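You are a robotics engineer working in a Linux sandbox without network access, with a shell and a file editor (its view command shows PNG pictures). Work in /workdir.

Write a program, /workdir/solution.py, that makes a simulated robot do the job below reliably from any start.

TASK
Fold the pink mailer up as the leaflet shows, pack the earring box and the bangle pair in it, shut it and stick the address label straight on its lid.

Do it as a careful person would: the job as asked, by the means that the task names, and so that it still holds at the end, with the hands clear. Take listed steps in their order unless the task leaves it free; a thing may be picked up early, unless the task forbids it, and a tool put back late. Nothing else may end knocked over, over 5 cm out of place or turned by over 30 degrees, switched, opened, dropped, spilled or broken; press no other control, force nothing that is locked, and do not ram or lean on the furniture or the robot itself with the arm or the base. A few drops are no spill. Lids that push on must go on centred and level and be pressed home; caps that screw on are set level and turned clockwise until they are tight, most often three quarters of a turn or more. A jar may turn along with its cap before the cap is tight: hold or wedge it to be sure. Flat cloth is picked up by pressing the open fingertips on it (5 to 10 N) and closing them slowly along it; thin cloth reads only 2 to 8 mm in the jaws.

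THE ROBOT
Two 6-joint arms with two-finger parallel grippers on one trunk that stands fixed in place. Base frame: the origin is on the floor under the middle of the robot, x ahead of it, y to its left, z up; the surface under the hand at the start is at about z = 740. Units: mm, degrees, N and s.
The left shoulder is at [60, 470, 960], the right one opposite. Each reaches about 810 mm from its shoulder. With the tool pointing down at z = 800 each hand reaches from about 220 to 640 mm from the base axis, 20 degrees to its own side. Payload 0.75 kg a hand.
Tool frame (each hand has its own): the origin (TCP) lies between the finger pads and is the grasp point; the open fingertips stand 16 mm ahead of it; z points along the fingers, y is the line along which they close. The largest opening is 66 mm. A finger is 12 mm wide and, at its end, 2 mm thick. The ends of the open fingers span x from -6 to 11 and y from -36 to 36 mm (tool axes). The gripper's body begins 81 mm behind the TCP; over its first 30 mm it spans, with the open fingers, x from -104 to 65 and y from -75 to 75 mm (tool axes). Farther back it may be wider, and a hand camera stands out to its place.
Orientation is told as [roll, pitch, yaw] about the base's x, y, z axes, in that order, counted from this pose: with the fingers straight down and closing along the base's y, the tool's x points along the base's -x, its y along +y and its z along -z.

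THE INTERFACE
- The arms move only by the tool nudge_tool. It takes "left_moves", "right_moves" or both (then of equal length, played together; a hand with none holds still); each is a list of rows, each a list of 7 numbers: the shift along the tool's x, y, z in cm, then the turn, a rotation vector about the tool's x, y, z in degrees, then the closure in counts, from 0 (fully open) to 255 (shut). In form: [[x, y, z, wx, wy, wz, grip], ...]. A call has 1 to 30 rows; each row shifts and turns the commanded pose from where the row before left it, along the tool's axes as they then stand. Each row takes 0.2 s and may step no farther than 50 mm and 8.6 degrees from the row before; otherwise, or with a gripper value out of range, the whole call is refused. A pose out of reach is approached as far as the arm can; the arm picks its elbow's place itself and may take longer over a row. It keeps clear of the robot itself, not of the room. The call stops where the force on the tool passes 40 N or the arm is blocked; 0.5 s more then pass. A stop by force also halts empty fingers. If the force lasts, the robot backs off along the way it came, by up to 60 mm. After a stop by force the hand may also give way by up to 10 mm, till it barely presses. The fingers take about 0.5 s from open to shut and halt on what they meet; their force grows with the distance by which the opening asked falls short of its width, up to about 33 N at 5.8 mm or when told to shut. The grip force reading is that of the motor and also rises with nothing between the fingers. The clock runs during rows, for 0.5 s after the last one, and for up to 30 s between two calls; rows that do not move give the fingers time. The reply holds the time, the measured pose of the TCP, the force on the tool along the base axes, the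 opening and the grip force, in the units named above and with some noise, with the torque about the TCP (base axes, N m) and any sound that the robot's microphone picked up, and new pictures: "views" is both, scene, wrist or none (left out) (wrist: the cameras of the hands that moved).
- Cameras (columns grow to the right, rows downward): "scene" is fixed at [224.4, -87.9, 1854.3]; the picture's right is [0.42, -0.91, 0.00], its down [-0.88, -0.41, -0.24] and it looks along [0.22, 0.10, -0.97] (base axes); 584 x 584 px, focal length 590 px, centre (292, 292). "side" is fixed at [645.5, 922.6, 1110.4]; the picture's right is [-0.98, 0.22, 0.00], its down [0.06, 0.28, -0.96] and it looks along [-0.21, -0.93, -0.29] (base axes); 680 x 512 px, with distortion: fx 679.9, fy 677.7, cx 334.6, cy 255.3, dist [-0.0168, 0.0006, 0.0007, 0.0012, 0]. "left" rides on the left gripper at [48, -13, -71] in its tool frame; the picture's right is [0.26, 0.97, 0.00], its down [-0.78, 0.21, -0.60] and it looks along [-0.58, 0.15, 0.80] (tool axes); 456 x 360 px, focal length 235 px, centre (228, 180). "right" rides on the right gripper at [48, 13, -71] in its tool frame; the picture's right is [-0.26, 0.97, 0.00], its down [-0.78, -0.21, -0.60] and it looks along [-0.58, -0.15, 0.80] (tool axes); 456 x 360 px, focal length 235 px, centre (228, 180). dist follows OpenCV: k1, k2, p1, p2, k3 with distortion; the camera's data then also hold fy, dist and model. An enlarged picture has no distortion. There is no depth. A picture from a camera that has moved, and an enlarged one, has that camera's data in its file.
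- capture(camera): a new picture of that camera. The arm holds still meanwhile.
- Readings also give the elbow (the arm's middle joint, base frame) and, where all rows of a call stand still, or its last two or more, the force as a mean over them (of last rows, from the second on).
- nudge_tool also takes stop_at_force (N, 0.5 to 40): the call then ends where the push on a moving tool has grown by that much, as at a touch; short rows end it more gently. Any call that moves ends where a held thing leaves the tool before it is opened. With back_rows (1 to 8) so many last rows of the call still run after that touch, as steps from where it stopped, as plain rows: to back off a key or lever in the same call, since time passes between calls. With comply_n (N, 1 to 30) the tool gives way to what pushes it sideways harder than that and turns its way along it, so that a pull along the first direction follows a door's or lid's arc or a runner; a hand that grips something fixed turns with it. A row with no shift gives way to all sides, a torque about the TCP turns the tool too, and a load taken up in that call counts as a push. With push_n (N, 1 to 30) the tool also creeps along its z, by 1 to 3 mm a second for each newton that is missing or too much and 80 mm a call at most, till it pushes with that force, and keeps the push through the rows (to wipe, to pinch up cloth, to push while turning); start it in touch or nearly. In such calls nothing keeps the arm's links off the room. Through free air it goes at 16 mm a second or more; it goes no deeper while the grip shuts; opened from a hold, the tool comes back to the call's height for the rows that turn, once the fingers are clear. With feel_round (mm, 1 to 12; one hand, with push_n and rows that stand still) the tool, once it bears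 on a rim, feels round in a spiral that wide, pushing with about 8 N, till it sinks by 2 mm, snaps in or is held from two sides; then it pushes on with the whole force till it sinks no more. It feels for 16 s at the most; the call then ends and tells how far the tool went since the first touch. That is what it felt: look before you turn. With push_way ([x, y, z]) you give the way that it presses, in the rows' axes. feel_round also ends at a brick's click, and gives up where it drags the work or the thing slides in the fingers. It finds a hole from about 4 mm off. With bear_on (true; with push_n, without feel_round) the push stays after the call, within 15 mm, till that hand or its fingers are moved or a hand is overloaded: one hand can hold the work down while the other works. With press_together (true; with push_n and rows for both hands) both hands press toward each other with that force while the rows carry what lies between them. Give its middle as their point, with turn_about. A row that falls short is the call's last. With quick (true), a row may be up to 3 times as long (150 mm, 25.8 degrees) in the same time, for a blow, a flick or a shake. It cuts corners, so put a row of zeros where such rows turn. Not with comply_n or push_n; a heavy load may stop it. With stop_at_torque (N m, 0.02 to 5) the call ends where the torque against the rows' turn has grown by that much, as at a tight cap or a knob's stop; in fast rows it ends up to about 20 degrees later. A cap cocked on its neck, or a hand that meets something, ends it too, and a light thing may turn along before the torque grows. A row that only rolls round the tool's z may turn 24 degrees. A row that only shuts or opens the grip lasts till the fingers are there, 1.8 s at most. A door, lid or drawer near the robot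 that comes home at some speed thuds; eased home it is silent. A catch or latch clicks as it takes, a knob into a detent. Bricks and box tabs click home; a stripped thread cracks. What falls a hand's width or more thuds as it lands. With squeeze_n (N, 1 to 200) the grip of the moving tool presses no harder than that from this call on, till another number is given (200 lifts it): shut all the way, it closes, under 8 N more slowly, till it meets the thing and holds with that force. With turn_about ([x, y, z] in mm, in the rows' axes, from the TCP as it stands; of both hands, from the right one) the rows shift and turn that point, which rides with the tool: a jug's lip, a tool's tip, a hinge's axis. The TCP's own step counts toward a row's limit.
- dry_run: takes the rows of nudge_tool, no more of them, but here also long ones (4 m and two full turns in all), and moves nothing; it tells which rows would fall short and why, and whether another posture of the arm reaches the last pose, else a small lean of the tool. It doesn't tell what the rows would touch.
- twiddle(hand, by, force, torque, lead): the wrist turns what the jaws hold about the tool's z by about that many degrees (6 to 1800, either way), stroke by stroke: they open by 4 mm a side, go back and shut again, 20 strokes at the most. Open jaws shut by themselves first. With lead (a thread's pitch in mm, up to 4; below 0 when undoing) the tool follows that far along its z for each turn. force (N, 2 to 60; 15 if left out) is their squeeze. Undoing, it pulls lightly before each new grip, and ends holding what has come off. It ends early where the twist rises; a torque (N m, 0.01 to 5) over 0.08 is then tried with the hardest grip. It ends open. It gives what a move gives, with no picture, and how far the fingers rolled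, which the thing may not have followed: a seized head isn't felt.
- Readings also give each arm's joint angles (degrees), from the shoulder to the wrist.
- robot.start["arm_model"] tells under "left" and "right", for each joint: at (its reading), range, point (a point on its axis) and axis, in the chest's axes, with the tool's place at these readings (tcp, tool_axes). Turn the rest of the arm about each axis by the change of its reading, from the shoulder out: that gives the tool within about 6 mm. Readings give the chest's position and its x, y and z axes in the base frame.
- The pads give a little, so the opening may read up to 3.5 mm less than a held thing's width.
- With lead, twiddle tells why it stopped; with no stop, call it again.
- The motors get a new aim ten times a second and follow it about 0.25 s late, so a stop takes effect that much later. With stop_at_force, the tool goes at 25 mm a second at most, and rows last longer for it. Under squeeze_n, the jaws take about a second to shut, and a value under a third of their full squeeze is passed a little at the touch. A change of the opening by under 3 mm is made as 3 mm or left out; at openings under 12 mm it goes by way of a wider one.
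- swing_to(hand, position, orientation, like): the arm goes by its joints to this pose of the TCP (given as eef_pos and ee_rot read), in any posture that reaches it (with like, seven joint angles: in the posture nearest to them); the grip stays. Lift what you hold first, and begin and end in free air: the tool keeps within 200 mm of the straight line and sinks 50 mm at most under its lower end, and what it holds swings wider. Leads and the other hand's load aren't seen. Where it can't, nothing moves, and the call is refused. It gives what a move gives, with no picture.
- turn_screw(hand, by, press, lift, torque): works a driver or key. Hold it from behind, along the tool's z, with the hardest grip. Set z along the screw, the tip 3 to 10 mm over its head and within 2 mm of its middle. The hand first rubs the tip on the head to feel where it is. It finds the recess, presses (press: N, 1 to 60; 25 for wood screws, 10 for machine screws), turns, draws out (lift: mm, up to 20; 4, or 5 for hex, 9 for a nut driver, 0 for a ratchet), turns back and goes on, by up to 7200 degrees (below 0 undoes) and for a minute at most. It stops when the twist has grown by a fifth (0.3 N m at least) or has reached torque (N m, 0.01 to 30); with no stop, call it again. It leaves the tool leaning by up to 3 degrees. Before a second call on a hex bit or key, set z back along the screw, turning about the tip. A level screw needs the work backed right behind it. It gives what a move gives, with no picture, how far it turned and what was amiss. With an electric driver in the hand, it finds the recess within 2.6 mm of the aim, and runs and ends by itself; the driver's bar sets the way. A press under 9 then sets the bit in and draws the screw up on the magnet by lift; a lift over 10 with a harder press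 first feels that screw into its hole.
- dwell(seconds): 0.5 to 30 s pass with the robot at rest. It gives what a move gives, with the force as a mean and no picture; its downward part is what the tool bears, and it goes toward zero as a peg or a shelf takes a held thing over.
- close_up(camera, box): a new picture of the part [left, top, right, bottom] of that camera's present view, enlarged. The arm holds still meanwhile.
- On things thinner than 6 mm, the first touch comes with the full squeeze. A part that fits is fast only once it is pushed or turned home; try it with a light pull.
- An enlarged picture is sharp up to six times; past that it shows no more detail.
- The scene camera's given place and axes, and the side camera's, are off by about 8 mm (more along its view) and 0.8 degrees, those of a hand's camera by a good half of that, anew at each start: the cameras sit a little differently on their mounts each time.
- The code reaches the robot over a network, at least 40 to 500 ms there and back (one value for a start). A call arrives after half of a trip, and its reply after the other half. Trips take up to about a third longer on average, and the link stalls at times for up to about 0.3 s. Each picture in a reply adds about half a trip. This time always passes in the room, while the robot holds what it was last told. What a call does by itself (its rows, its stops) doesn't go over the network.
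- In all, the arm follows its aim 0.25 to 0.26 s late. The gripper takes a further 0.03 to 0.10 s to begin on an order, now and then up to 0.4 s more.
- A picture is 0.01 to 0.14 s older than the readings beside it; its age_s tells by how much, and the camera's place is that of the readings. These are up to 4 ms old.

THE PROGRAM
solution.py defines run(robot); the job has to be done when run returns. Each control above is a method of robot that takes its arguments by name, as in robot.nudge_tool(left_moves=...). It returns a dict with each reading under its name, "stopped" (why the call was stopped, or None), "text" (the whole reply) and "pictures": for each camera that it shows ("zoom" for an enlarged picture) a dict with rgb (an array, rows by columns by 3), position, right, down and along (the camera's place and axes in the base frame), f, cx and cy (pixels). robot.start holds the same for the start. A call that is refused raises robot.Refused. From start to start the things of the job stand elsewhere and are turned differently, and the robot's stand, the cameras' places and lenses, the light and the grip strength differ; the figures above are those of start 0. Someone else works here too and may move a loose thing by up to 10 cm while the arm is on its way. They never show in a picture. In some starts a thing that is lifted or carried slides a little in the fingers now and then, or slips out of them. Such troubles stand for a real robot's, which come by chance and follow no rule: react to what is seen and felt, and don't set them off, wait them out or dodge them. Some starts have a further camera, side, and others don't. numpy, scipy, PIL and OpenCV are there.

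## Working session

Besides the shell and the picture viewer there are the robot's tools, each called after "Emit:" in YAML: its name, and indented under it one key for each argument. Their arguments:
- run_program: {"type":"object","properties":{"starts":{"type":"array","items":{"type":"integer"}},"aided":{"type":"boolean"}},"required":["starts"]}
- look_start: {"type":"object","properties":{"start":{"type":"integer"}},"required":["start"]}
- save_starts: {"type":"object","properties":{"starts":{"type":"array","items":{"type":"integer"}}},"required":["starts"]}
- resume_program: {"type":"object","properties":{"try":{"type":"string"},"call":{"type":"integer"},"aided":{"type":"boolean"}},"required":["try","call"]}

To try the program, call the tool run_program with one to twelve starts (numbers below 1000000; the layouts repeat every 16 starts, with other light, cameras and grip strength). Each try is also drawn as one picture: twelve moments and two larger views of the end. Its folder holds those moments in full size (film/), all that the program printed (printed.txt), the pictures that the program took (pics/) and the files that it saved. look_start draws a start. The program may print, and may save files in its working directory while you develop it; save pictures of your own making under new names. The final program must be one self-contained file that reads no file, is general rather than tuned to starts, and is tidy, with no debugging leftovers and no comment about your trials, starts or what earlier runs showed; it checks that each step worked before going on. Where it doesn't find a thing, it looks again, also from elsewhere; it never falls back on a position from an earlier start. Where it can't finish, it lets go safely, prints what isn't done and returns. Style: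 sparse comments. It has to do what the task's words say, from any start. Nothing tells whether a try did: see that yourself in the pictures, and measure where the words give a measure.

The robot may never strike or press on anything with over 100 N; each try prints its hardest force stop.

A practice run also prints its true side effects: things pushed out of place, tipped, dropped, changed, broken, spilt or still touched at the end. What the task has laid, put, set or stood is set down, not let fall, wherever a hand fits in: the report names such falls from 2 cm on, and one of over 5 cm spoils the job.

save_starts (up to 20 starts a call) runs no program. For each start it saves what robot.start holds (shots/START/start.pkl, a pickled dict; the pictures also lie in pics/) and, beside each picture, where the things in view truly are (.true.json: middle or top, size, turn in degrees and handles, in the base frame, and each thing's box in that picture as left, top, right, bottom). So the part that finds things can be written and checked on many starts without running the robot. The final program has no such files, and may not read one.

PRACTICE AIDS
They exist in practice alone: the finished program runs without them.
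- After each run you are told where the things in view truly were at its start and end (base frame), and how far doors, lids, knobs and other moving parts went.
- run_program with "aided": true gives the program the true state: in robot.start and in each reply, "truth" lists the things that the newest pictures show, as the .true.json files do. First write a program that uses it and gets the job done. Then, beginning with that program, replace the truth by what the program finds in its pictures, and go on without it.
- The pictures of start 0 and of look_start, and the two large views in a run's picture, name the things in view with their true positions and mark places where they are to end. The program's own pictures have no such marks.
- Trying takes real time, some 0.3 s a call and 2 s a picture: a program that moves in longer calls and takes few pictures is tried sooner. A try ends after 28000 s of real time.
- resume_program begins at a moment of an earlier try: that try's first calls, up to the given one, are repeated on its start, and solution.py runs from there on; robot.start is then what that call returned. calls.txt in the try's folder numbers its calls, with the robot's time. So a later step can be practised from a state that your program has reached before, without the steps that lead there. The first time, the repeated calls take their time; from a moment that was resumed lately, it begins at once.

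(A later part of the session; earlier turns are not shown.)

```bash
cd /workdir && cat src/e_job.py
```

```text
# ---------------------------------------------------------------- the job

PLATE = 178.0
GOODS = EARRING_BOX, BANGLES
HAND_OUTLINE = rim(np.array([(x, y, -97) for y, x in both_halves([(22, -116), (75, -38), (75, 38), (25, 65)])]), 10)[0]
LEANING = axes([0, sind(16), -cosd(16)], Y)

Grip = namedtuple("Grip", "point gap width turns x")
GRIPS = {EARRING_BOX.name: Grip(point=[0, 2, 5], gap=OPEN, width=49, turns=90, x=17),
         BANGLES.name: Grip(point=[28.3, 2, 8], gap=28, width=4, turns=15, x=-29.5)}


def holding(shape, place, gap):
    """The grip on one of the goods: the jaws along the place's x, and leaning away from an open lid behind it."""
    return Pose(place.at(GRIPS[shape.name].point), place.R @ LEANING, gap)


def pinching(label, gap):
    """The grip from the right on the label's near corner."""
    return Pose(label.at(PINCH), label.R @ axes(slope(14, 11), -Y), gap)


def sighting(arm, blank):
    """Joint angles, with the hand turned in many ways, at which its camera sees the blank."""
    near = unit((arm.shoulder - blank.p) * [1, 1, 0])
    for roll, pitch, yaw, height in [(0, 0, 0, 160), (30, 0, 60, 130), (0, 0, 60, 150), (0, -25, 0, 140),
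                                     (0, 0, -60, 150), (30, 0, -30, 130), (40, 0, 0, 110)]:
        R = Rotation.from_euler("xyz", [-arm.side * roll, pitch, -arm.side * yaw], degrees=True).as_matrix() @ DOWN
        gaze = R @ arm.mount[0][:, 2]
        for by in (0, 50, 100, 150):
            with suppress(Trouble):
                q = arm.joints(Pose(blank.at([0, 25, height]) - 0.45 * height * (gaze / -gaze[2] + Z) + by * near, R, OPEN))
                if q[2] > 28:
                    yield q
                    break


class Job:
    def __init__(self, rig):
        self.rig = rig
        self.left, self.right = self.hands = [Hand(self, arm) for arm in rig.arms]
        self.mailer = Mailer(BENCH, 0, SQUARE)
        self.places = {}
        self.board = self.feeder = None

    def steps(self):
        left, right = self.hands
        return [("find the things", self.survey),
                ("fold the back wall up", self.raise_wall, "back", 305),
                ("fold the front wall up", self.raise_wall, "front", BENCH),
                ("lock the left side wall", self.fold_side, left, right),
                ("lock the right side wall", self.fold_side, right, left),
                ("pack the earring box", self.pack, EARRING_BOX),
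                ("pack the bangle pair", self.pack, BANGLES),
                ("fold the lid's right wing", self.fold_right_wing),
                ("fold its tuck flap and left wing", self.fold_left_wing),
                ("shut the lid", self.shut),
                ("lay the label on the lid", self.lay_label),
                ("press the label down", self.press_label)]

    def clear(self):
        for hand in self.hands:
            for _ in range(3):
                with suppress(Trouble):
                    hand.clear()
                    break

    def attempt(self, step, *arguments):
        """Do a step; after trouble, clear the hands and begin it again."""
        for tries_left in (2, 1, 0):
            try:
                return step(*arguments)
            except Trouble:
                note('TROUBLE', traceback.format_exc()[-700:])
                self.clear()
                if not tries_left:
                    raise

    # ---- looking

    def views(self, hand):
        """Pictures of the table on a hand's side, from ever other places."""
        for x, y in ((280, 510), (230, 280), (430, 400)):
            hand.approach(Pose(np.array([x, y * hand.arm.side, 1020.0]), DOWN, OPEN))
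            yield self.rig.overview()
            yield self.rig.look(hand.arm)

    def find(self, shape):
        hand, z = (self.right, FEEDER) if shape is LABEL else (self.left, BOARD)
        for camera in self.views(hand):
            place = find_shape(camera, shape, z)
            if place:
                self.places[shape.name] = place
                return place
        raise Trouble(f"the {shape.name} is not to be seen")

    def close_look(self, shape, place, reach):
        """A shape's place near the given one, by the enlarged scene picture; or None."""
        seen, share = locate_shape(self.rig.overview(place.at(rectangle(70, -70, 70))), shape, place, reach)
        note('close', shape.name, place.own(seen.p), f'{seen.yaw - place.yaw:.1f} s={share:.2f}'); truth_note(self, NCALL[0] - 1)
        return seen if share > 0.55 else None

    def look(self, spans=None, reach=12.0):
        """Find the mailer again, and how far these creases stand folded."""
        def zoom(mailer):
            lid = 290 if mailer.folds["back"] < 45 else 100
            return self.rig.overview(mailer.at([(side * x, y, z) for side in (1, -1) for x, y, z in
                                                ((230, -130, 0), (230, 100, 0), (230, 60, 230), (100, lid, 0))]))

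        if self.mailer.folds["back"] > 45 and self.mailer.folds["outer", -1] < 80:
            spans = {"back": (60, 100)} | (spans or {})
        mailer, share = locate_mailer(zoom(self.mailer), self.mailer, spans, reach)
        if share < 0.66:
            found = find_mailer(self.rig.overview(), self.mailer)
            if found and (norm(found.p - mailer.p) > 6 or abs(wrap(found.yaw - mailer.yaw)) > 4):
                mailer, share = max((mailer, share), locate_mailer(zoom(found), found, spans), key=lambda fit: fit[1])
        self.seen(mailer, spans, share)
        if share < 0.33:
            raise Trouble("the mailer is not to be seen")
        self.mailer = mailer
        return mailer.folds

    def survey(self):
        """Find the blank, calibrate the arms and cameras on it, and find what stands beside it."""
        rig = self.rig
        parked = {arm: arm.joints(Pose(np.array([280.0, 510 * arm.side, 1020]), DOWN, OPEN), UNTWISTED) for arm in rig.arms}
        for arm, q in parked.items():
            rig.swing(arm, q)
        scene = rig.overview()
        blank = find_mailer(scene, self.mailer) or next(filter(None, (
            find_mailer(camera, self.mailer) for hand in self.hands for camera in self.views(hand))), None)
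        if not blank:
            raise Trouble("the flat mailer is not to be seen")
        sights = []
        for arm in rig.arms:
            for q in sighting(arm, blank):
                rig.travel({arm: (q, OPEN)})
                camera, count = locate_hand_camera(rig.look(arm), blank)
                note('sight', count)
                if count > 60:
                    sights.append((arm, arm.q, camera))
            rig.travel({arm: (parked[arm], OPEN)})
        scene = rig.overview()
        later = find_mailer(scene, blank)
        if not later or norm(later.p - blank.p) > 8 or min(sum(seer is arm for seer, *_ in sights) for arm in rig.arms) < 3:
            raise Trouble("the hands' cameras did not see the blank lie still")
        self.mailer = calibrate(rig.arms, blank, sights)
        rig.scene = locate_camera(scene, self.mailer, (16, 12, 8, 5, 3, 2))[0]
        close = locate_camera(rig.overview(self.mailer.at(rectangle(230, -130, 290))), self.mailer, (4, 3, 2))[0]
        rig.scene = rig.scene._replace(R=close.R, p=close.p)
        box, bangles = (self.find(shape).p for shape in GOODS)
        board = Place(*(box + bangles)[:2] / 2, atand(*(box - bangles)[1::-1]))
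        self.board = board.at(rim(rectangle(100, -60, 60))[0])
        self.feeder = self.find(LABEL).at(rim(rectangle(60, -5, 110))[0])
        note('survey', [a.offset for a in rig.arms], [(k, v.p, round(v.yaw)) for k, v in self.places.items()]); self.look()

    # ---- folding

    def lane(self, x, wish, left, right):
        """The y nearest to the wish where the mailer, at x, has this much room on either side for a hand."""
        def room(points, wide, band):
            return np.where(abs(points[:, 0] - x) < band, wide, 140 if self.mailer.folds["back"] < 45 else 0)

        goods = np.array([self.places[shape.name].p for shape in GOODS if not self.packed(shape)]).reshape(-1, 3)
        low = (self.feeder[:, 1] + room(self.feeder, right, right / 3)).max()
        high = np.r_[self.board[:, 1] - room(self.board, left, 65), goods[:, 1] - room(goods, left + 70, 160)].min()
        return np.clip(wish, low, high) if low < high else (low + high) / 2

    def stands_at(self, y):
        return abs(self.mailer.x - BENCH) < 15 and abs(self.mailer.y - y) < 12 and abs(self.mailer.yaw - SQUARE) < 5

    def hold(self, hand, y):
        """Take the box by its front wall and draw it square to this y; the other hand helps where it stands askew."""
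        if hand.s * wrap(self.mailer.yaw - SQUARE) < -10:
            helper = self.hands[hand is self.left]
            helper.hold_front()
            helper.slide(y)
            helper.let_go()
            self.look()
        hand.hold_front()
        hand.slide(y)

    def set_square(self, y, spans):
        if not self.stands_at(y):
            self.hold(self.right, y)
            self.right.let_go()
            self.look(spans)

    def drag(self, x, y):
        """Slide the blank square to the robot, to this place, under two fingertips."""
        for count in range(5):
            old = self.mailer
            by = np.array([x - old.x, y - old.y, wrap(SQUARE - old.yaw)])
            if (abs(by) < np.array([8, 8, 3]) * (1 + count / 6)).all():
                return
            by *= min(1, 40 / max(abs(by[2]), 1))
            out, back = (104, 78) if old.folds["back"] < 45 else (160, 0)

            def tips(share, z, force=0):
                place = old.moved(share * by)
                poses = {self.rig.left: Pose(place.at([-out, back, z]), axes([0, -cosd(66), -sind(66)], -X), 0),
                         self.rig.right: Pose(place.at([out, back, z]), axes([0, cosd(85), -sind(85)], Y), 0)}
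                return {arm: arm.pressing(pose, -force * Z) if force else pose for arm, pose in poses.items()}

            self.rig.travel({hand.arm: (hand.prepare([tips(0, 70)[hand.arm]]), 0) for hand in self.hands})
            self.rig.move(tips(0, 8), step=12)
            self.rig.move(tips(0, 3, 4), step=3)
            way = [tips(share, 3, 4) for share in (0.25, 0.5, 0.75, 1)]
            self.rig.move({arm: [poses[arm] for poses in way] for arm in self.rig.arms}, step=8)
            for _ in range(2):
                self.rig.move({arm: shifted(arm.goal, (pose.p - arm.here.p) * [1, 1, 0]) for arm, pose in tips(1, 3).items()})
            self.mailer = old.moved(by)
            self.rig.move({arm: shifted(arm.here, 50 * Z)._replace(gap=0) for arm in self.rig.arms}, step=14)
            self.rig.travel({hand.arm: (hand.aside(hand.arm.q_goal), 0) for hand in self.hands})
            self.look(reach=30)
        raise Trouble("the blank does not slide into place")

    def fold(self, crease, move, least, expected, spans):
        """Repeat a move till the crease is seen to stay folded by at least this angle."""
        for _ in range(3):
            if self.mailer.folds[crease] < least:
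                before = self.mailer
                move()
                self.mailer = self.mailer.folded({crease: expected})
                self.look(spans)
                if norm(self.mailer.p - before.p) > 25 or abs(wrap(self.mailer.yaw - before.yaw)) > 8:
                    raise Trouble("the mailer has shifted")
        if self.mailer.folds[crease] < least:
            raise Trouble("a crease does not stay folded")

    def raise_wall(self, name, x):
        def move():
            self.right.hold_flap()
            self.left.raise_wall(name)
            self.right.leave()

        spans = {name: (0, 125)} | {(name + " ear", s): (-30, 30) for s in (1, -1)}
        if self.look(spans)[name] < 30:
            self.drag(x, self.lane(x, -20, 242, 234))
        self.fold(name, move, 75, 87, spans)

    def fold_ears(self, hand):
        ears = {1: ("back ear", hand.s), -1: ("front ear", hand.s)}
        for _ in range(8):
            folds = self.look(dict.fromkeys(ears.values(), (-30, 130)))
            end = next((end for end, ear in ears.items() if folds[ear] < 74), None)
            if folds["back"] < 82:
                hand.nudge_back_wall()
                self.mailer = self.mailer.folded({"back": 87})
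            elif end:
                hand.fold_ear(end)
                self.mailer = self.mailer.folded({ears[end]: 90})
            else:
                return
            hand.withdraw(0)
        raise Trouble("the ears do not stay folded in")

    def fold_side(self, hand, holder):
        def flap(outer, top, inner):
            return {("outer", hand.s): outer, ("top", hand.s): top, ("inner", hand.s): inner}

        loosened = self.mailer.folds["outer", hand.s] > 0
        self.look(flap((20, 95), (45, 90), (0, 100)) if loosened else {})
        room = (-20, 242, 234) if hand is self.left else (20, 110, 318)
        self.hold(holder, self.mailer.y if loosened else self.lane(BENCH, *room))
        if not loosened:
            self.fold_ears(hand)
            self.mark("ears" + hand.arm.name[0])
            hand.lift_side()
            self.mailer = self.mailer.folded(flap(30, 50, 20))
        if self.mailer.y * hand.s > 95:
            hand.withdraw(0)
            holder.slide(80 * hand.s)
            self.look()
        self.mark("lifted" + hand.arm.name[0])
        self.mailer = self.mailer.folded(flap(55, 55, 50))
        if not hand.roll_side():
            raise Trouble("the side wall's tab does not click home")
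        self.mailer = self.mailer.folded(flap(90, 80, 100) | dict.fromkeys(
            ["back", "front", ("back ear", hand.s), ("front ear", hand.s)], 89.5))
        holder.let_go()

    # ---- packing

    def packed(self, shape):
        return self.mailer.folds["front"] > 45 and (abs(self.mailer.own(self.places[shape.name].p)[:2]) < [55, 32]).all()

    def best_grip(self, shape):
        """The thing's place, turned to that of its like sides by which the left hand takes it most easily."""
        arm, place, grip = self.left.arm, self.places[shape.name], GRIPS[shape.name]
        last = arm.joints(holding(shape, self.mailer, 0), UNTWISTED)
        lid = self.mailer.at(np.linspace((-126, 55, 0), (126, 55, 0), 26))
        others = [self.places[other.name].p for other in GOODS if other is not shape]

        def cost(turned):
            pose = holding(shape, turned, 0)
            try:
                joints = [arm.joints(behind(pose, back), UNTWISTED) for back in (0, 65)]
            except Trouble:
                return np.inf
            room = cdist([pose.p + side * grip.gap / 2 * pose.R[:, 1] for side in (1, -1)], others).min()
            body = np.vstack([behind(pose, back).p + HAND_OUTLINE @ pose.R.T for back in (0, 65)])
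            return (abs(joints[0] - last)[5] + 20 * max(12 - min(map(arm.slack, joints)), 0) + 10 * max(55 - room, 0)
                    + 10 * max(30 + PLATE - body[:, 0].min(), 0) + 10 * max(30 - cdist(body[:, :2], lid[:, :2]).min(), 0))

        return min((Place(place.x, place.y, place.yaw + more, place.z) for more in range(0, 360, grip.turns)), key=cost)

    def take(self, shape):
        """Close in on one of the goods and grip it if it is seen to lie where it was; tells whether it is held."""
        hand, arm, grip = self.left, self.left.arm, GRIPS[shape.name]
        expected = self.best_grip(shape)
        hand.approach(behind(holding(shape, expected, OPEN), 65), holding(shape, self.mailer, 0))
        place = find_shape(self.rig.look(arm), shape, BOARD - 5, 10)
        note('seen', shape.name, place and (place.p - expected.p, round(wrap(place.yaw - expected.yaw, 90)), round(place.z)), TRUTH.get(shape.name, {}).get('centre'))
        self.places[shape.name] = place or self.find(shape)
        if not place or norm((place.p - expected.p)[:2]) > 14:
            return False
        pose = holding(shape, self.best_grip(shape), grip.gap)
        hand.move(behind(pose, 28), 10)
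        self.rig.settle(arm)
        hand.move(pose)
        if arm.miss[2] < 5:
            hand.move(pose._replace(gap=0), rest=7, squeeze_n=20)
            self.peek("gripped", ("left",))
            if abs(arm.width - grip.width) < 3.5:
                return True
        hand.move([pose, behind(pose, 65)], 10, squeeze_n=200)
        return False

    def put(self, shape):
        """Carry what the left hand holds into the mailer, set it down and look where it lies."""
        hand, arm, grip = self.left, self.left.arm, GRIPS[shape.name]
        down = holding(shape, Place(*self.mailer.at([grip.x, 6, 0])[:2], self.mailer.yaw, TABLE + CARD), 0)
        high = shifted(down, self.mailer.R @ [0, -8, 88])
        lifted = arm.goal._replace(p=np.r_[arm.goal.p[:2], high.p[2]])
        out = max(self.mailer.own(lifted.p)[0] + 270, 0) * self.mailer.R[:, 0]
        route = [arm.goal, lifted, shifted(lifted, -out), shifted(high, -270 * self.mailer.R[:, 0]), high]
        hand.way_back = route[-2::-1]
        hand.move(route[1:], 12)
        if arm.width > grip.width - 2.5:
            hand.move(shifted(down, 14 * Z), 8)
        if arm.width > grip.width - 2.5:
            self.rig.settle(arm)
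            hand.move(shifted(down, -1.5 * Z), 3)
            self.peek("down", ("left",))
            if arm.miss[2] > 12:
                raise Trouble(f"the {shape.name} does not go down into the mailer")
            loose = shifted(down, self.mailer.R @ [-4 * (shape is BANGLES), 0, 0])._replace(gap=grip.width + 9)
            hand.move(loose, 3, rest=2, squeeze_n=200)
            hand.move([shifted(loose, 30 * Z), shifted(loose, 65 * Z)], 8)
        hand.way_back = []
        hand.move(high._replace(gap=OPEN), 8, squeeze_n=200)
        self.look_in(shape)

    def look_in(self, shape):
        """With the left hand over the mailer, see where one of the goods lies."""
        place = find_shape(self.rig.look(self.left.arm), shape, TABLE + CARD)
        note('lies', shape.name, place and (self.mailer.own(place.p), round(wrap(place.yaw - self.mailer.yaw, 90))), self.mailer.own(TRUTH.get(shape.name, {}).get('centre', [0, 0, 0]))); truth_note(self, NCALL[0] - 1)
        if place:
            self.places[shape.name] = place
        else:
            self.left.leave()
            self.find(shape)

    def push_aside(self, shape):
        """Push the earring box to the mailer's right end."""
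        def tips(x, z, gap=0):
            return Pose(self.mailer.at([max(x - 33, -46), np.clip(y, -8, 10), z]), self.mailer.R @ LEANING, gap)

        x, y, _ = self.mailer.own(self.places[shape.name].p)
        self.left.approach(tips(x - 9, 95))
        self.left.move(tips(x - 9, 9), 10)
        self.left.move(tips(38, 9), 3)
        self.left.move([tips(30, 9), tips(30, 70), tips(45, 95, OPEN)], 10)
        self.look_in(shape)

    def pack(self, shape):
        spans = {"lid": (-20, 40)}
        self.look(spans)
        for _ in range(6):
            if not self.packed(shape):
                self.left.leave()
                self.set_square(max(self.lane(BENCH, self.mailer.y, 170, 135), -38), spans)
                if self.take(shape):
                    self.put(shape)
            elif shape is EARRING_BOX and self.mailer.own(self.places[shape.name].p)[0] < 32:
                self.push_aside(shape)
            else:
                return self.left.leave()
        raise Trouble(f"the {shape.name} is not in the mailer")

    # ---- shutting and labelling

    def fold_right_wing(self):
        spans = {"lid": (-20, 60), ("wing", 1): (-10, 130)}
        self.look(spans)
        self.hold(self.left, self.lane(BENCH, np.clip(self.mailer.y, 10, 90), 100, 350))
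        self.look(spans)
        self.fold(("wing", 1), self.right.fold_wing, 82, 92, spans)
        self.left.let_go()

    def fold_left_wing(self):
        spans = {"lid": (-20, 60), "tuck": (-10, 110), ("wing", -1): (-10, 130)}
        self.look(spans)
        self.hold(self.right, np.clip(self.mailer.y, 0, 170))
        self.look(spans)
        self.fold("tuck", self.left.crease_tuck, 35, 58, spans)
        self.fold(("wing", -1), self.left.fold_wing, 82, 92, spans)
        self.right.let_go()

    def shut(self):
        spans, home = {"lid": (-20, 100), "tuck": (-10, 110)}, {"lid": 91, "tuck": 89}
        for _ in range(3):
            self.look(spans)
            if lies_shut(self.rig.overview(self.mailer.at(rectangle(160, -160, 160))), self.mailer):
                self.mailer = self.mailer.folded(home)
                return
            self.set_square(np.clip(self.mailer.y, 0, 170), spans)
            self.right.hold_side()
            self.left.tuck_in()
            self.mailer = self.mailer.folded(home)
            self.right.let_go()
        raise Trouble("the lid does not stay shut")

    def on_lid(self, z):
        """The label's place on the lid, at this height over the table."""
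        return Place(*self.mailer.at([22, 0, 0])[:2], self.mailer.yaw, TABLE + z)

    def dab(self, x, y, gap, down=85):
        """The left hand's poses for pressing on this point of the label's place."""
        tips = self.left.pose(self.mailer.own(self.on_lid(64).at([x, y, 1])) * [-1, 1, 1], slope(down), Y, gap)
        return [shifted(tips, 8 * Z), tips, self.left.pressing(tips, -7 * Z)]

    def take_label(self):
        """Pinch the label where it overhangs its feeder, and draw it off."""
        hand, place = self.right, self.find(LABEL)
        hand.approach(shifted(behind(pinching(place, 26), 45), 65 * Z), pinching(place, 0), pinching(self.on_lid(80), 0))
        hand.move(behind(pinching(place, 26), 40), 10)
        place = self.close_look(LABEL, place, 10)
        if not place:
            raise Trouble("the label is not where it was")
        hand.move(behind(pinching(place, 26), 20))
        self.rig.settle(hand.arm)
        hand.move(pinching(place, 26))
        self.rig.settle(hand.arm)
        hand.move(pinching(place, 0), 3, rest=3)
        self.peek("pinched", (place,))
        hand.way_back = [shifted(pinching(place, 0), 70 * Z), pinching(place, 0)]
        hand.move(shifted(pinching(place, 0), place.R @ [0, -12, 3]), 2)
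        hand.move(shifted(pinching(place, 0), place.R @ [0, -30, 30]), 3)
        return place

    def lay_label(self):
        """Hold the label straight over the lid, tack its far end down and slip the fingers off it."""
        hand, arm = self.right, self.right.arm
        self.look()
        feeder = self.take_label()
        hand.move([shifted(arm.goal, 45 * Z), pinching(self.on_lid(150), 0)], 12)
        if self.close_look(LABEL, feeder, 10):
            hand.way_back = []
            raise Trouble("the label stays on its feeder")
        self.look()
        aim = goal = Place(*self.on_lid(0).at([-1, 3, 0])[:2], self.mailer.yaw + 1, TABLE + 98)
        for _ in range(4):
            hand.move(pinching(aim, 0), 8)
            self.rig.settle(arm)
            seen = self.close_look(HELD_LABEL, goal, 10) or self.close_look(HELD_LABEL, goal, 20)
            if not seen or norm(seen.p - goal.p) < 2.5 and abs(seen.yaw - goal.yaw) < 1:
                break
            aim = Place(*(aim.p + goal.p - seen.p)[:2], aim.yaw + goal.yaw - seen.yaw, aim.z)
        low = shifted(pinching(aim, 0), -14 * Z)
        above, *touch = self.dab(-4, 24, 0, 72)
        self.left.approach(shifted(above, 70 * Z))
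        self.rig.move({arm: low, self.left.arm: shifted(above, 10 * Z)}, step=10)
        low = shifted(low, self.mailer.R @ [0, 2, -3])
        self.rig.move({arm: low, self.left.arm: touch}, step=3, rest=3)
        hand.way_back = []
        self.peek("tacked", ("right",))
        loose = shifted(low._replace(gap=14), 6 * Z)
        hand.move(loose, 3, rest=2)
        hand.move(behind(loose, 25), 2)
        hand.withdraw(30)
        self.left.withdraw(60)

    def press_label(self):
        for gap in (34, 0):
            self.look()
            dabs = [self.dab(0, y, gap) for y in (14, 0, -14, -28, 28)]
            self.left.approach(shifted(dabs[0][0], 50 * Z))
            for above, *touch in dabs:
                self.left.move([above, *touch, touch[-1], touch[-1], above], 5)
            self.left.withdraw(60)
        self.look()
        seen = self.close_look(LABEL, self.on_lid(64), 12)
        self.peek("end", (self.on_lid(64),))
        if not seen or abs(seen.yaw - self.mailer.yaw) > 5:
            raise Trouble("the label is not seen to lie straight on the lid")
```

```bash
cd /workdir && cat src/d_hand.py
```

```text
# ---------------------------------------------------------------- the hands at the mailer

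LID = 99.7
BENCH, SQUARE = 360, -90


def ray(degrees):
    """The way that rises by this angle from the mailer's middle toward a hand's own side."""
    return np.array([cosd(degrees), 0, sind(degrees)])


def upright(degrees):
    """The way that rises by this angle from the mailer's back, over the top and to its front."""
    return np.array([0, cosd(degrees), sind(degrees)])


def slope(down, back=0):
    """The way of fingers that point in from their own side."""
    return np.array([-cosd(down) * cosd(back), cosd(down) * sind(back), -sind(down)])


def behind(pose, by):
    return shifted(pose, -by * pose.R[:, 2])


class Hand:
    """An arm at work on the mailer. Places are told in the mailer's axes, with x toward the arm's own side."""

    def __init__(self, job, arm):
        self.job, self.rig, self.arm = job, job.rig, arm
        self.s = -arm.side
        self.way_back = []

    def way(self, vector):
        return self.job.mailer.R @ (np.array([self.s, 1, 1]) * vector)

    def pose(self, point, z, x, gap=0.0):
        return Pose(self.job.mailer.at([0, 0, 0]) + self.way(point), axes(self.way(z), self.way(x)), gap)

    def outer_pad(self, point, down, x, gap):
        return self.pose(point + gap / 2 * ray(down + 90), slope(down), x, gap)

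    def inner_pad(self, point, down, x, gap):
        return self.pose(point - gap / 2 * ray(down + 90), slope(down), x, gap)

    def off(self, pose, by):
        return shifted(pose, self.way(by))

    def pressing(self, pose, force):
        return self.arm.pressing(pose, self.way(force))

    def move(self, way, step=5.0, **options):
        self.rig.move({self.arm: way}, step=step, **options)

    def aside(self, q):
        """These joint angles with the wrist moved high beside the mailer."""
        return np.r_[self.arm.wrist_to([320, self.job.mailer.y - 420 * self.s, TABLE + 390]), q[3:]]

    def flip(self, q):
        """Swing the wrist over to its other bend; where no way is found, roll it round first."""
        try:
            self.rig.swing(self.arm, q)
        except Trouble:
            self.rig.travel({self.arm: (np.r_[q[:4], self.arm.q_goal[4], q[5]], self.arm.goal.gap)})
            self.rig.swing(self.arm, q)

    def prepare(self, poses):
        """Turn the wrist, clear of the mailer, so that the hand can pass through these poses; gives the first's joints."""
        arm = self.arm
        q = arm.entry(poses)
        flips = q[4] * arm.q_goal[4] < 0
        if flips or abs(q - arm.q_goal)[3:].max() > 75:
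            if norm((arm.q_goal - self.aside(q))[:3]) > 15:
                self.rig.travel({arm: (self.aside(arm.q_goal), arm.goal.gap)})
            if flips:
                self.flip(self.aside(q))
            else:
                self.rig.travel({arm: (self.aside(q), poses[0].gap)})
        return q

    def approach(self, *poses):
        self.rig.travel({self.arm: (self.prepare(poses), poses[0].gap)})

    def withdraw(self, back=50):
        if back:
            self.move(behind(self.arm.goal, back), 16)
        self.rig.travel({self.arm: (self.aside(self.arm.q_goal), self.arm.goal.gap)})

    def leave(self):
        self.withdraw(110 if self.arm.goal.p[2] < TABLE + 110 else 0)

    def pinch(self, pose):
        """Shut the fingers; tells whether there is card between them."""
        self.move(pose._replace(gap=0), rest=2)
        return 0.8 < self.arm.width < 4.5

    def hold_flap(self):
        """Hold the blank down by its flat side flap."""
        down = self.pose([182, 0, 3], slope(88), -X)
        self.approach(shifted(down, 90 * Z))
        self.move(shifted(down, 6 * Z), 12)
        self.move([down, self.pressing(down, -11 * Z)], 3)

    def front_grip(self, gap):
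        """The grip on the front wall; once a wing is folded in, the hand lies low and on its back, clear of that."""
        if self.job.mailer.folds["wing", 1] > 45:
            return self.pose([38, -51.5, 52], slope(42), X, min(gap, 30))
        return self.pose([35, -51.5, 46], slope(57), -X, gap)

    def hold_front(self):
        """Hold the box by its front wall."""
        self.approach(shifted(self.front_grip(44), 70 * Z))
        self.move(self.front_grip(44), 12)
        self.rig.settle(self.arm)
        if not self.pinch(self.front_grip(0)):
            self.let_go()
            raise Trouble("the front wall was missed")
        self.move(self.pressing(self.front_grip(0), -10 * Z))

    def slide(self, y):
        """Draw the box, held by its front wall, along the table till it stands square at this y."""
        if not self.job.stands_at(y):
            self.move(self.front_grip(0))
            self.job.mailer = Mailer(BENCH, y, SQUARE, self.job.mailer.folds)
            self.move(self.front_grip(0), 10)
            self.move(self.pressing(self.front_grip(0), -10 * Z))

    def hold_side(self):
        """Hold the box down by the outer edge of its side wall, out of the lid's way; the rear finger bears."""
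        down = self.pose([83, -18, 68], slope(60, -6), -X, 58)
        self.approach(self.off(down, [25, 0, 45]))
        self.move(shifted(down, 5 * Z), 12)
        self.rig.settle(self.arm)
        self.move([down, self.pressing(down, -16 * Z)], 3)

    def let_go(self):
        here = self.arm.here._replace(gap=self.arm.goal.gap)
        loose = here._replace(gap=max(here.gap, 24))
        self.move([here, loose, self.off(loose, [20, 0, 60])], 10)
        self.withdraw(0)

    def clear(self):
        """From wherever it stands: put back what the hand carries, open it and take it aside."""
        arm = self.arm
        self.rig.swing(arm, arm.q)
        way_back, self.way_back = self.way_back, []
        if way_back:
            self.move([shifted(arm.goal, max(way_back[0].p[2] - arm.goal.p[2], 0) * Z)._replace(gap=0), *way_back], 8)
        if arm.goal.p[2] < TABLE + 240 and norm((arm.q_goal - self.aside(arm.q_goal))[:3]) > 3:
            loose = arm.goal._replace(gap=min(arm.width + 18, OPEN))
            self.move(loose, 5, rest=2, squeeze_n=200)
            self.move([behind(loose, 45), shifted(behind(loose, 45), 55 * Z)], 8)
        self.withdraw(0)

    def pry(self, crease, length, x, top, then=(), let_go=True):
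        """Catch a flat panel's edge with one fingertip and lift it to this angle."""
        def tip(out, up):
            return self.outer_pad(np.add(crease, [out, 0, up]), 75, x, OPEN)

        def lifting(angle, push, lift):
            pose = tip(length * cosd(angle), length * sind(angle) + 0.3)
            return self.pressing(pose, lift * ray(angle + 90) - push * ray(angle))

        self.approach(tip(length + 12, 0.75 * length), tip(length, 0), *then)
        self.move(tip(length + 5, 6), 12)
        self.rig.settle(self.arm)
        self.move([tip(length + 5, 0), self.pressing(tip(length + 5, 0.3), -6 * Z), lifting(0, 9, -6)]
                  + [lifting(angle, 6, min(angle / 6, 2.5)) for angle in range(12, top + 1, 12)], 3)
        self.job.peek("pried", (self.arm.name,))
        if let_go:
            self.move([tip(length * cosd(top) + 14, length * sind(top) - 2), tip(length + 12, 0.75 * length)], 9)
            self.job.peek("released", (self.arm.name,))

    def ear_grip(self, end, angle, gap=0.0, out=14):
        """The grip on a wall's ear with the wall at this angle; end is 1 for the back, -1 for the front."""
        up = np.array([0, end * cosd(angle), sind(angle)])
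        hand = ray(46 - 16 * sind(angle) ** 2 if end > 0 else 47)
        point = [80, 51.5 * end, CARD / 2] + 32 * up + out * unit(hand - up * (hand @ up))
        return self.pose(point, -hand, -end * up, gap)

    def scoop_ear(self, end):
        """Lift the ear of a flat wall and slip a finger under it."""
        def tip(x, z, gap=30):
            return self.outer_pad(np.array([x, 83.5 * end, z]), 46, -Y, gap)

        roll = [self.ear_grip(end, angle) for angle in range(0, 170, 33)]
        self.pry([80, 78 * end, 0], 46.9, -Y, 48, roll if end < 0 else ())
        self.move(tip(150, 55), 12)
        self.approach(tip(150, 55), *roll)
        self.move([tip(140, 24), tip(130, 4)], 10)
        self.rig.settle(self.arm)
        self.move([tip(113, 3), tip(108, 10, 26), self.ear_grip(end, 0, 12, 32), self.ear_grip(end, 0, 8, 15)])

    def raise_wall(self, name):
        """Fold a wall far over by its ear, so that it springs back to upright."""
        end, start = 1 if name == "back" else -1, self.job.mailer.folds[name]
        if start < 30:
            start = 0
            self.scoop_ear(end)
        else:
            self.approach(behind(self.ear_grip(end, start, 34), 70),
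                          *[self.ear_grip(end, angle) for angle in np.linspace(start, 166, 4)])
            self.move(self.ear_grip(end, start, 34), 10)
        if self.pinch(self.ear_grip(end, start)):
            def folding(angle):
                push = np.clip((angle - 100) / 10, 0, 5) * np.array([0, -end * sind(angle), cosd(angle)])
                return self.pressing(self.ear_grip(end, angle), push)

            for angle in np.linspace(start, 166, 13)[1:].reshape(3, -1):
                self.move([folding(a) for a in angle], 10)
            self.rig.call("dwell", seconds=15)
            self.move([self.ear_grip(end, a) for a in np.linspace(166, 95, 6)[1:]], 14)
        self.move(self.arm.goal._replace(gap=18))
        self.withdraw(90)

    def fold_ear(self, end):
        """Push an ear round till it lies nearly on its wall, so that it springs back to square."""
        def pushing(angle, clear=0):
            table = BACK_EAR if end > 0 else FRONT_EAR
            down, back, z = (np.interp(angle, table[0], row) for row in table[1:])
            along = np.array([cosd(angle), -end * sind(angle), 0])
            face = np.array([sind(angle), end * cosd(angle), 0])
            tool = abs(face @ axes(slope(down, back), Y))
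            clear += CARD / 2 + 5 * tool[0] + 2.4 * tool[1]
            hinge = [80, end * (51.5 + z * cosd(wall)), z]
            return self.pose(hinge + np.interp(angle, (45, 100), (31, 35)) * along + clear * face, slope(down, back), Y)

        wall = self.job.mailer.folds["back"] if end > 0 else 90
        angles = np.linspace(5, 160, 10)
        self.approach(behind(pushing(-12, 22), 55), *map(pushing, angles))
        self.move(pushing(-12, 22), 14)
        self.move([self.pressing(pushing(angle), -2.5 * np.array([sind(angle), end * cosd(angle), 0])) for angle in angles], 7)
        self.rig.call("dwell", seconds=4)
        self.job.peek("ear over", ("scene",))
        self.move([pushing(angle) for angle in np.linspace(158, 80, 5)[1:]], 12)
        self.move(behind(self.arm.goal, 55), 12)

    def nudge_back_wall(self):
        """Push the back wall upright by the lid's wing."""
        def tip(x, y, z=125):
            return self.pose([x, y, z], slope(55), Y)

        self.approach(tip(175, 0, 150), tip(165, 115), tip(110, 48))
        self.move([tip(165, 115), tip(110, 115)], 16)
        self.move(tip(110, 48), 8)
        self.move([tip(110, 100), tip(175, 100)], 16)

    def lift_side(self):
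        """Break a side flap's three creases: pry up its end, raise it by that, and fold its top over in a deeper grip."""
        def behind_flap(fold):
            return self.outer_pad(on_flap(0, fold / 6, fold * 5 / 6, 60) - 22 * ray(70), 70, Y, 30)

        def by_end(rise, gap=CARD):
            down = 70 - rise / 21
            return self.outer_pad(on_flap(rise, (down - rise) / 6, (down - rise) * 5 / 6, 26), down, Y, gap)._replace(gap=gap - CARD)

        def by_top(rise, down, gap=CARD):
            return self.outer_pad(on_flap(rise, down - rise, 0, -4.5), down, Y, gap)._replace(gap=gap - CARD)

        def deepen():
            for push in (6, 10):
                self.move([by_end(84, 16), self.pressing(by_top(84, 66, 16), -push * ray(66))], 4, rest=1)
                self.job.peek("slid", (self.arm.name,))
                if self.arm.here.p[2] < by_top(84, 66, 16).p[2] + 5:
                    return self.pinch(by_top(84, 66))
            return False

        ahead = [behind_flap(50), by_end(11), by_top(84, 66), by_top(6, 102)]
        self.pry([150, -22, 0], 62, Y, 60, ahead)
        self.pry([150, -22, 0], 62, Y, 36, ahead, let_go=False)
        self.move([behind_flap(50), behind_flap(70)], 7)
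        if not self.pinch(by_end(11)):
            raise Trouble("the side flap was missed")
        self.job.peek("side pinched", (self.arm.name,))
        self.move([by_end(rise) for rise in (20, 30, 40, 50, 60, 68, 76, 84)], 7)
        self.job.peek("raised", (self.arm.name,))
        if deepen():
            self.job.peek("deep", (self.arm.name,))
            self.move([by_top(72, 78), by_top(60, 86), by_top(45, 92), by_top(25, 98), by_top(6, 102)], 6, rest=10)
            self.job.peek("top over", (self.arm.name, "side"))
            self.move([by_top(20, 96), by_top(40, 90)], 8)
            self.job.peek("back", (self.arm.name,))
        loose = self.arm.goal._replace(gap=24)
        self.move([loose, behind(loose, 75)], 9)
        self.job.peek("free", (self.arm.name, "side"))

    def roll_side(self):
        """Draw a loosened side flap over the ears and squeeze its tab home; tells whether it clicked."""
        def drawing(rise, top, inner, out, down, gap):
            return self.inner_pad(on_flap(rise, top, inner, out), down, spin(slope(down), (90 - down) / 2) @ Y, gap)

        def squeezing(z, gap):
            return self.pose([85.5 - max(gap, 11) / 2, -19, z], -Z, Y, gap)

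        start = self.off(drawing(30, 50, 18, 20, 58, 40), [22, 0, 0])
        self.approach(self.off(start, [10, 0, 75]), start, squeezing(12, 0))
        self.move(start, 14)
        self.move([drawing(30, 50, 18, 20, 58, 40), drawing(50, 54, 22, 18, 58, 44), drawing(70, 60, 25, 16, 58, 52),
                   drawing(85, 70, 28, 16, 58, 58)], 7)
        self.job.peek("drawn", (self.arm.name,))
        self.move([self.pressing(drawing(90, 85, 30, 18, 60, 46), 3 * ray(240)),
                   self.pressing(drawing(90, 95, 30, 22, 66, 34), 4 * ray(260))], 5)
        self.job.peek("ironed", (self.arm.name,))
        self.move([drawing(90, 90, 45, 38, 75, 39), drawing(90, 90, 56, 38, 82, 32), squeezing(26, 32), squeezing(9, 34)], 6)
        self.job.peek("low", (self.arm.name,))
        self.rig.heard = ""
        for gap, force in ((9.2, 2), (8.4, 2), (10, 2), (0, 16), (9.2, 2), (8.8, 2), (0, 20), (9.6, 2)):
            self.move(squeezing(13, gap), 3, rest=5)
            self.move(self.pressing(squeezing(5, gap), -force * Z), 1.5 + force / 10, rest=3)
            self.job.peek("squeezed", (self.arm.name,))
            if "click" in self.rig.heard:
                break
            self.move([squeezing(9, gap), squeezing(9, 14), squeezing(20, 14)], 4)
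        self.move([squeezing(13, 11)._replace(gap=26), squeezing(95, 11)._replace(gap=26)], 12)
        self.withdraw(0)
        return "click" in self.rig.heard

    def fold_wing(self):
        """Push the lid's wing round and press it nearly flat on the lid, so that it springs back to square."""
        hinge, rise = self.job.mailer.lid_hinge()
        inside = upright(rise + 90)

        def pushing(angle, clear=0, out=42):
            along, face = X * cosd(angle) + inside * sind(angle), X * sind(angle) - inside * cosd(angle)
            tip = 72.4 * X + hinge + 58 * upright(rise) + out * along + (CARD / 2 + 2.4 * max(cosd(angle), 0) + clear) * face
            gap = np.clip((tip - hinge) @ inside + 2 + (160 - angle) / 2.5, 8, OPEN) if angle > 90 else OPEN
            return self.pose(tip - gap / 2 * inside, slope(25), -X, gap)

        way = [pushing(angle) for angle in (5, 25, 45, 65, 85, 105, 125, 145)] + [pushing(168, out=34)]
        self.approach(behind(pushing(0, 20), 50), *way)
        self.move(pushing(0, 20), 14)
        self.move(way[:5], 7)
        self.job.peek("wing 85", ("side",))
        self.move(way[5:], 6, rest=5)
        self.job.peek("wing flat", ("side",))
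        self.move(way[-2:3:-1], 12)
        self.withdraw()

    def crease_tuck(self):
        """Fold the tuck flap over once by its side edge."""
        hinge, rise = self.job.mailer.lid_hinge()

        def grip(angle, gap=0):
            along = upright(rise + angle)
            return self.pose(57 * X + hinge + LID * upright(rise) + 30 * along, -X, -along, gap)

        start = self.job.mailer.folds["tuck"]
        way = [grip(angle) for angle in np.linspace(start, 120, 9)]
        self.approach(behind(grip(start, 40), 40), *way)
        self.move(grip(start, 40), 10)
        self.rig.settle(self.arm)
        if self.pinch(grip(start)):
            self.move(way, 12)
            self.job.peek("tuck over", ("side",))
            self.move(way[-2:3:-1], 14)
        self.move(self.arm.goal._replace(gap=24))
        self.withdraw()

    def tuck_in(self):
        """With one finger on the lid and one on the tuck flap, lead the flap in behind the front wall; press the lid home."""
        hinge, start = self.job.mailer.lid_hinge()

        def jaws(front, gap, lean):
            return self.pose(front + gap / 2 * upright(lean), -cosd(68) * X - sind(68) * upright(lean + 90), -X, gap)

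        def straddling(rise, fold, slack=0, clear=0, drive=0):
            corner, top = hinge + LID * upright(rise), upright(rise - 90)
            tip = corner + 30 * upright(rise + fold) + (CARD / 2 + clear) * upright(rise + fold - 90)
            lean = np.clip((rise - 90) / 4, 0, 15)
            gap = (CARD / 2 + slack - (tip - corner) @ top) / (upright(lean) @ top)
            return self.pressing(jaws(tip, gap, lean), -np.clip((fold - 55) / 15, 0, 3) * upright(rise) - drive * top)

        def on_lid(rise, force):
            back = hinge + 68 * upright(rise) + CARD / 2 * upright(rise - 90)
            return self.pressing(jaws(back - OPEN * upright(15), OPEN, 15), force * upright(rise + 90))

        first = straddling(start, 50, 10, 6)
        closing = [straddling(rise, 118, drive=2.5) for rise in np.linspace(start, 160, 9)[1:]]
        self.approach(shifted(first, 50 * Z), closing[-1], on_lid(180, 0))
        self.move(first, 12)
        self.move([straddling(start, fold, slack) for fold, slack in ((65, 9), (80, 7), (95, 4), (108, 1))], 5)
        self.job.peek("tuck bent", ("side",))
        self.move(closing[:3], 6)
        self.job.peek("tuck 3", ("side",))
        self.move(closing[3:6], 6)
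        self.job.peek("tuck near", ("side",))
        self.move(closing[6:], 4)
        self.job.peek("tuck in", ("side",))
        self.move(on_lid(161, 3), 4)
        self.job.peek("let go", ("side",))
        self.move([on_lid(170, 5), on_lid(180, 12)], 4)
        self.job.peek("pressed", ("side",))
        self.rig.call("dwell", seconds=12)
        self.move([on_lid(180, 0), shifted(on_lid(180, 0), 70 * Z)], 8)
        self.job.peek("off", ("side",))
        self.withdraw(0)


# For an ear's angle: how steeply the fingers point down, how far to the back, and at what height they push.
BACK_EAR = [(10, 30, 55, 75, 125), (38, 38, 38, 41, 44), (0, 4, 23, 26, 24), (13, 13, 15, 14, 14)]
FRONT_EAR = [(-12, 40, 90, 125, 158), (65, 52, 45, 42, 40), (0, 0, -5, -12, -15), (32, 22, 16, 14, 14)]


def on_flap(rise, top, inner, out):
    """A point on the outside of a side flap's last panel, with its three creases folded by these angles."""
    return ([83.3, -22, CARD / 2] + 62.9 * ray(rise) + 7 * ray(rise + top) + out * ray(rise + top + inner)
            + CARD / 2 * ray(rise + top + inner - 90))
```

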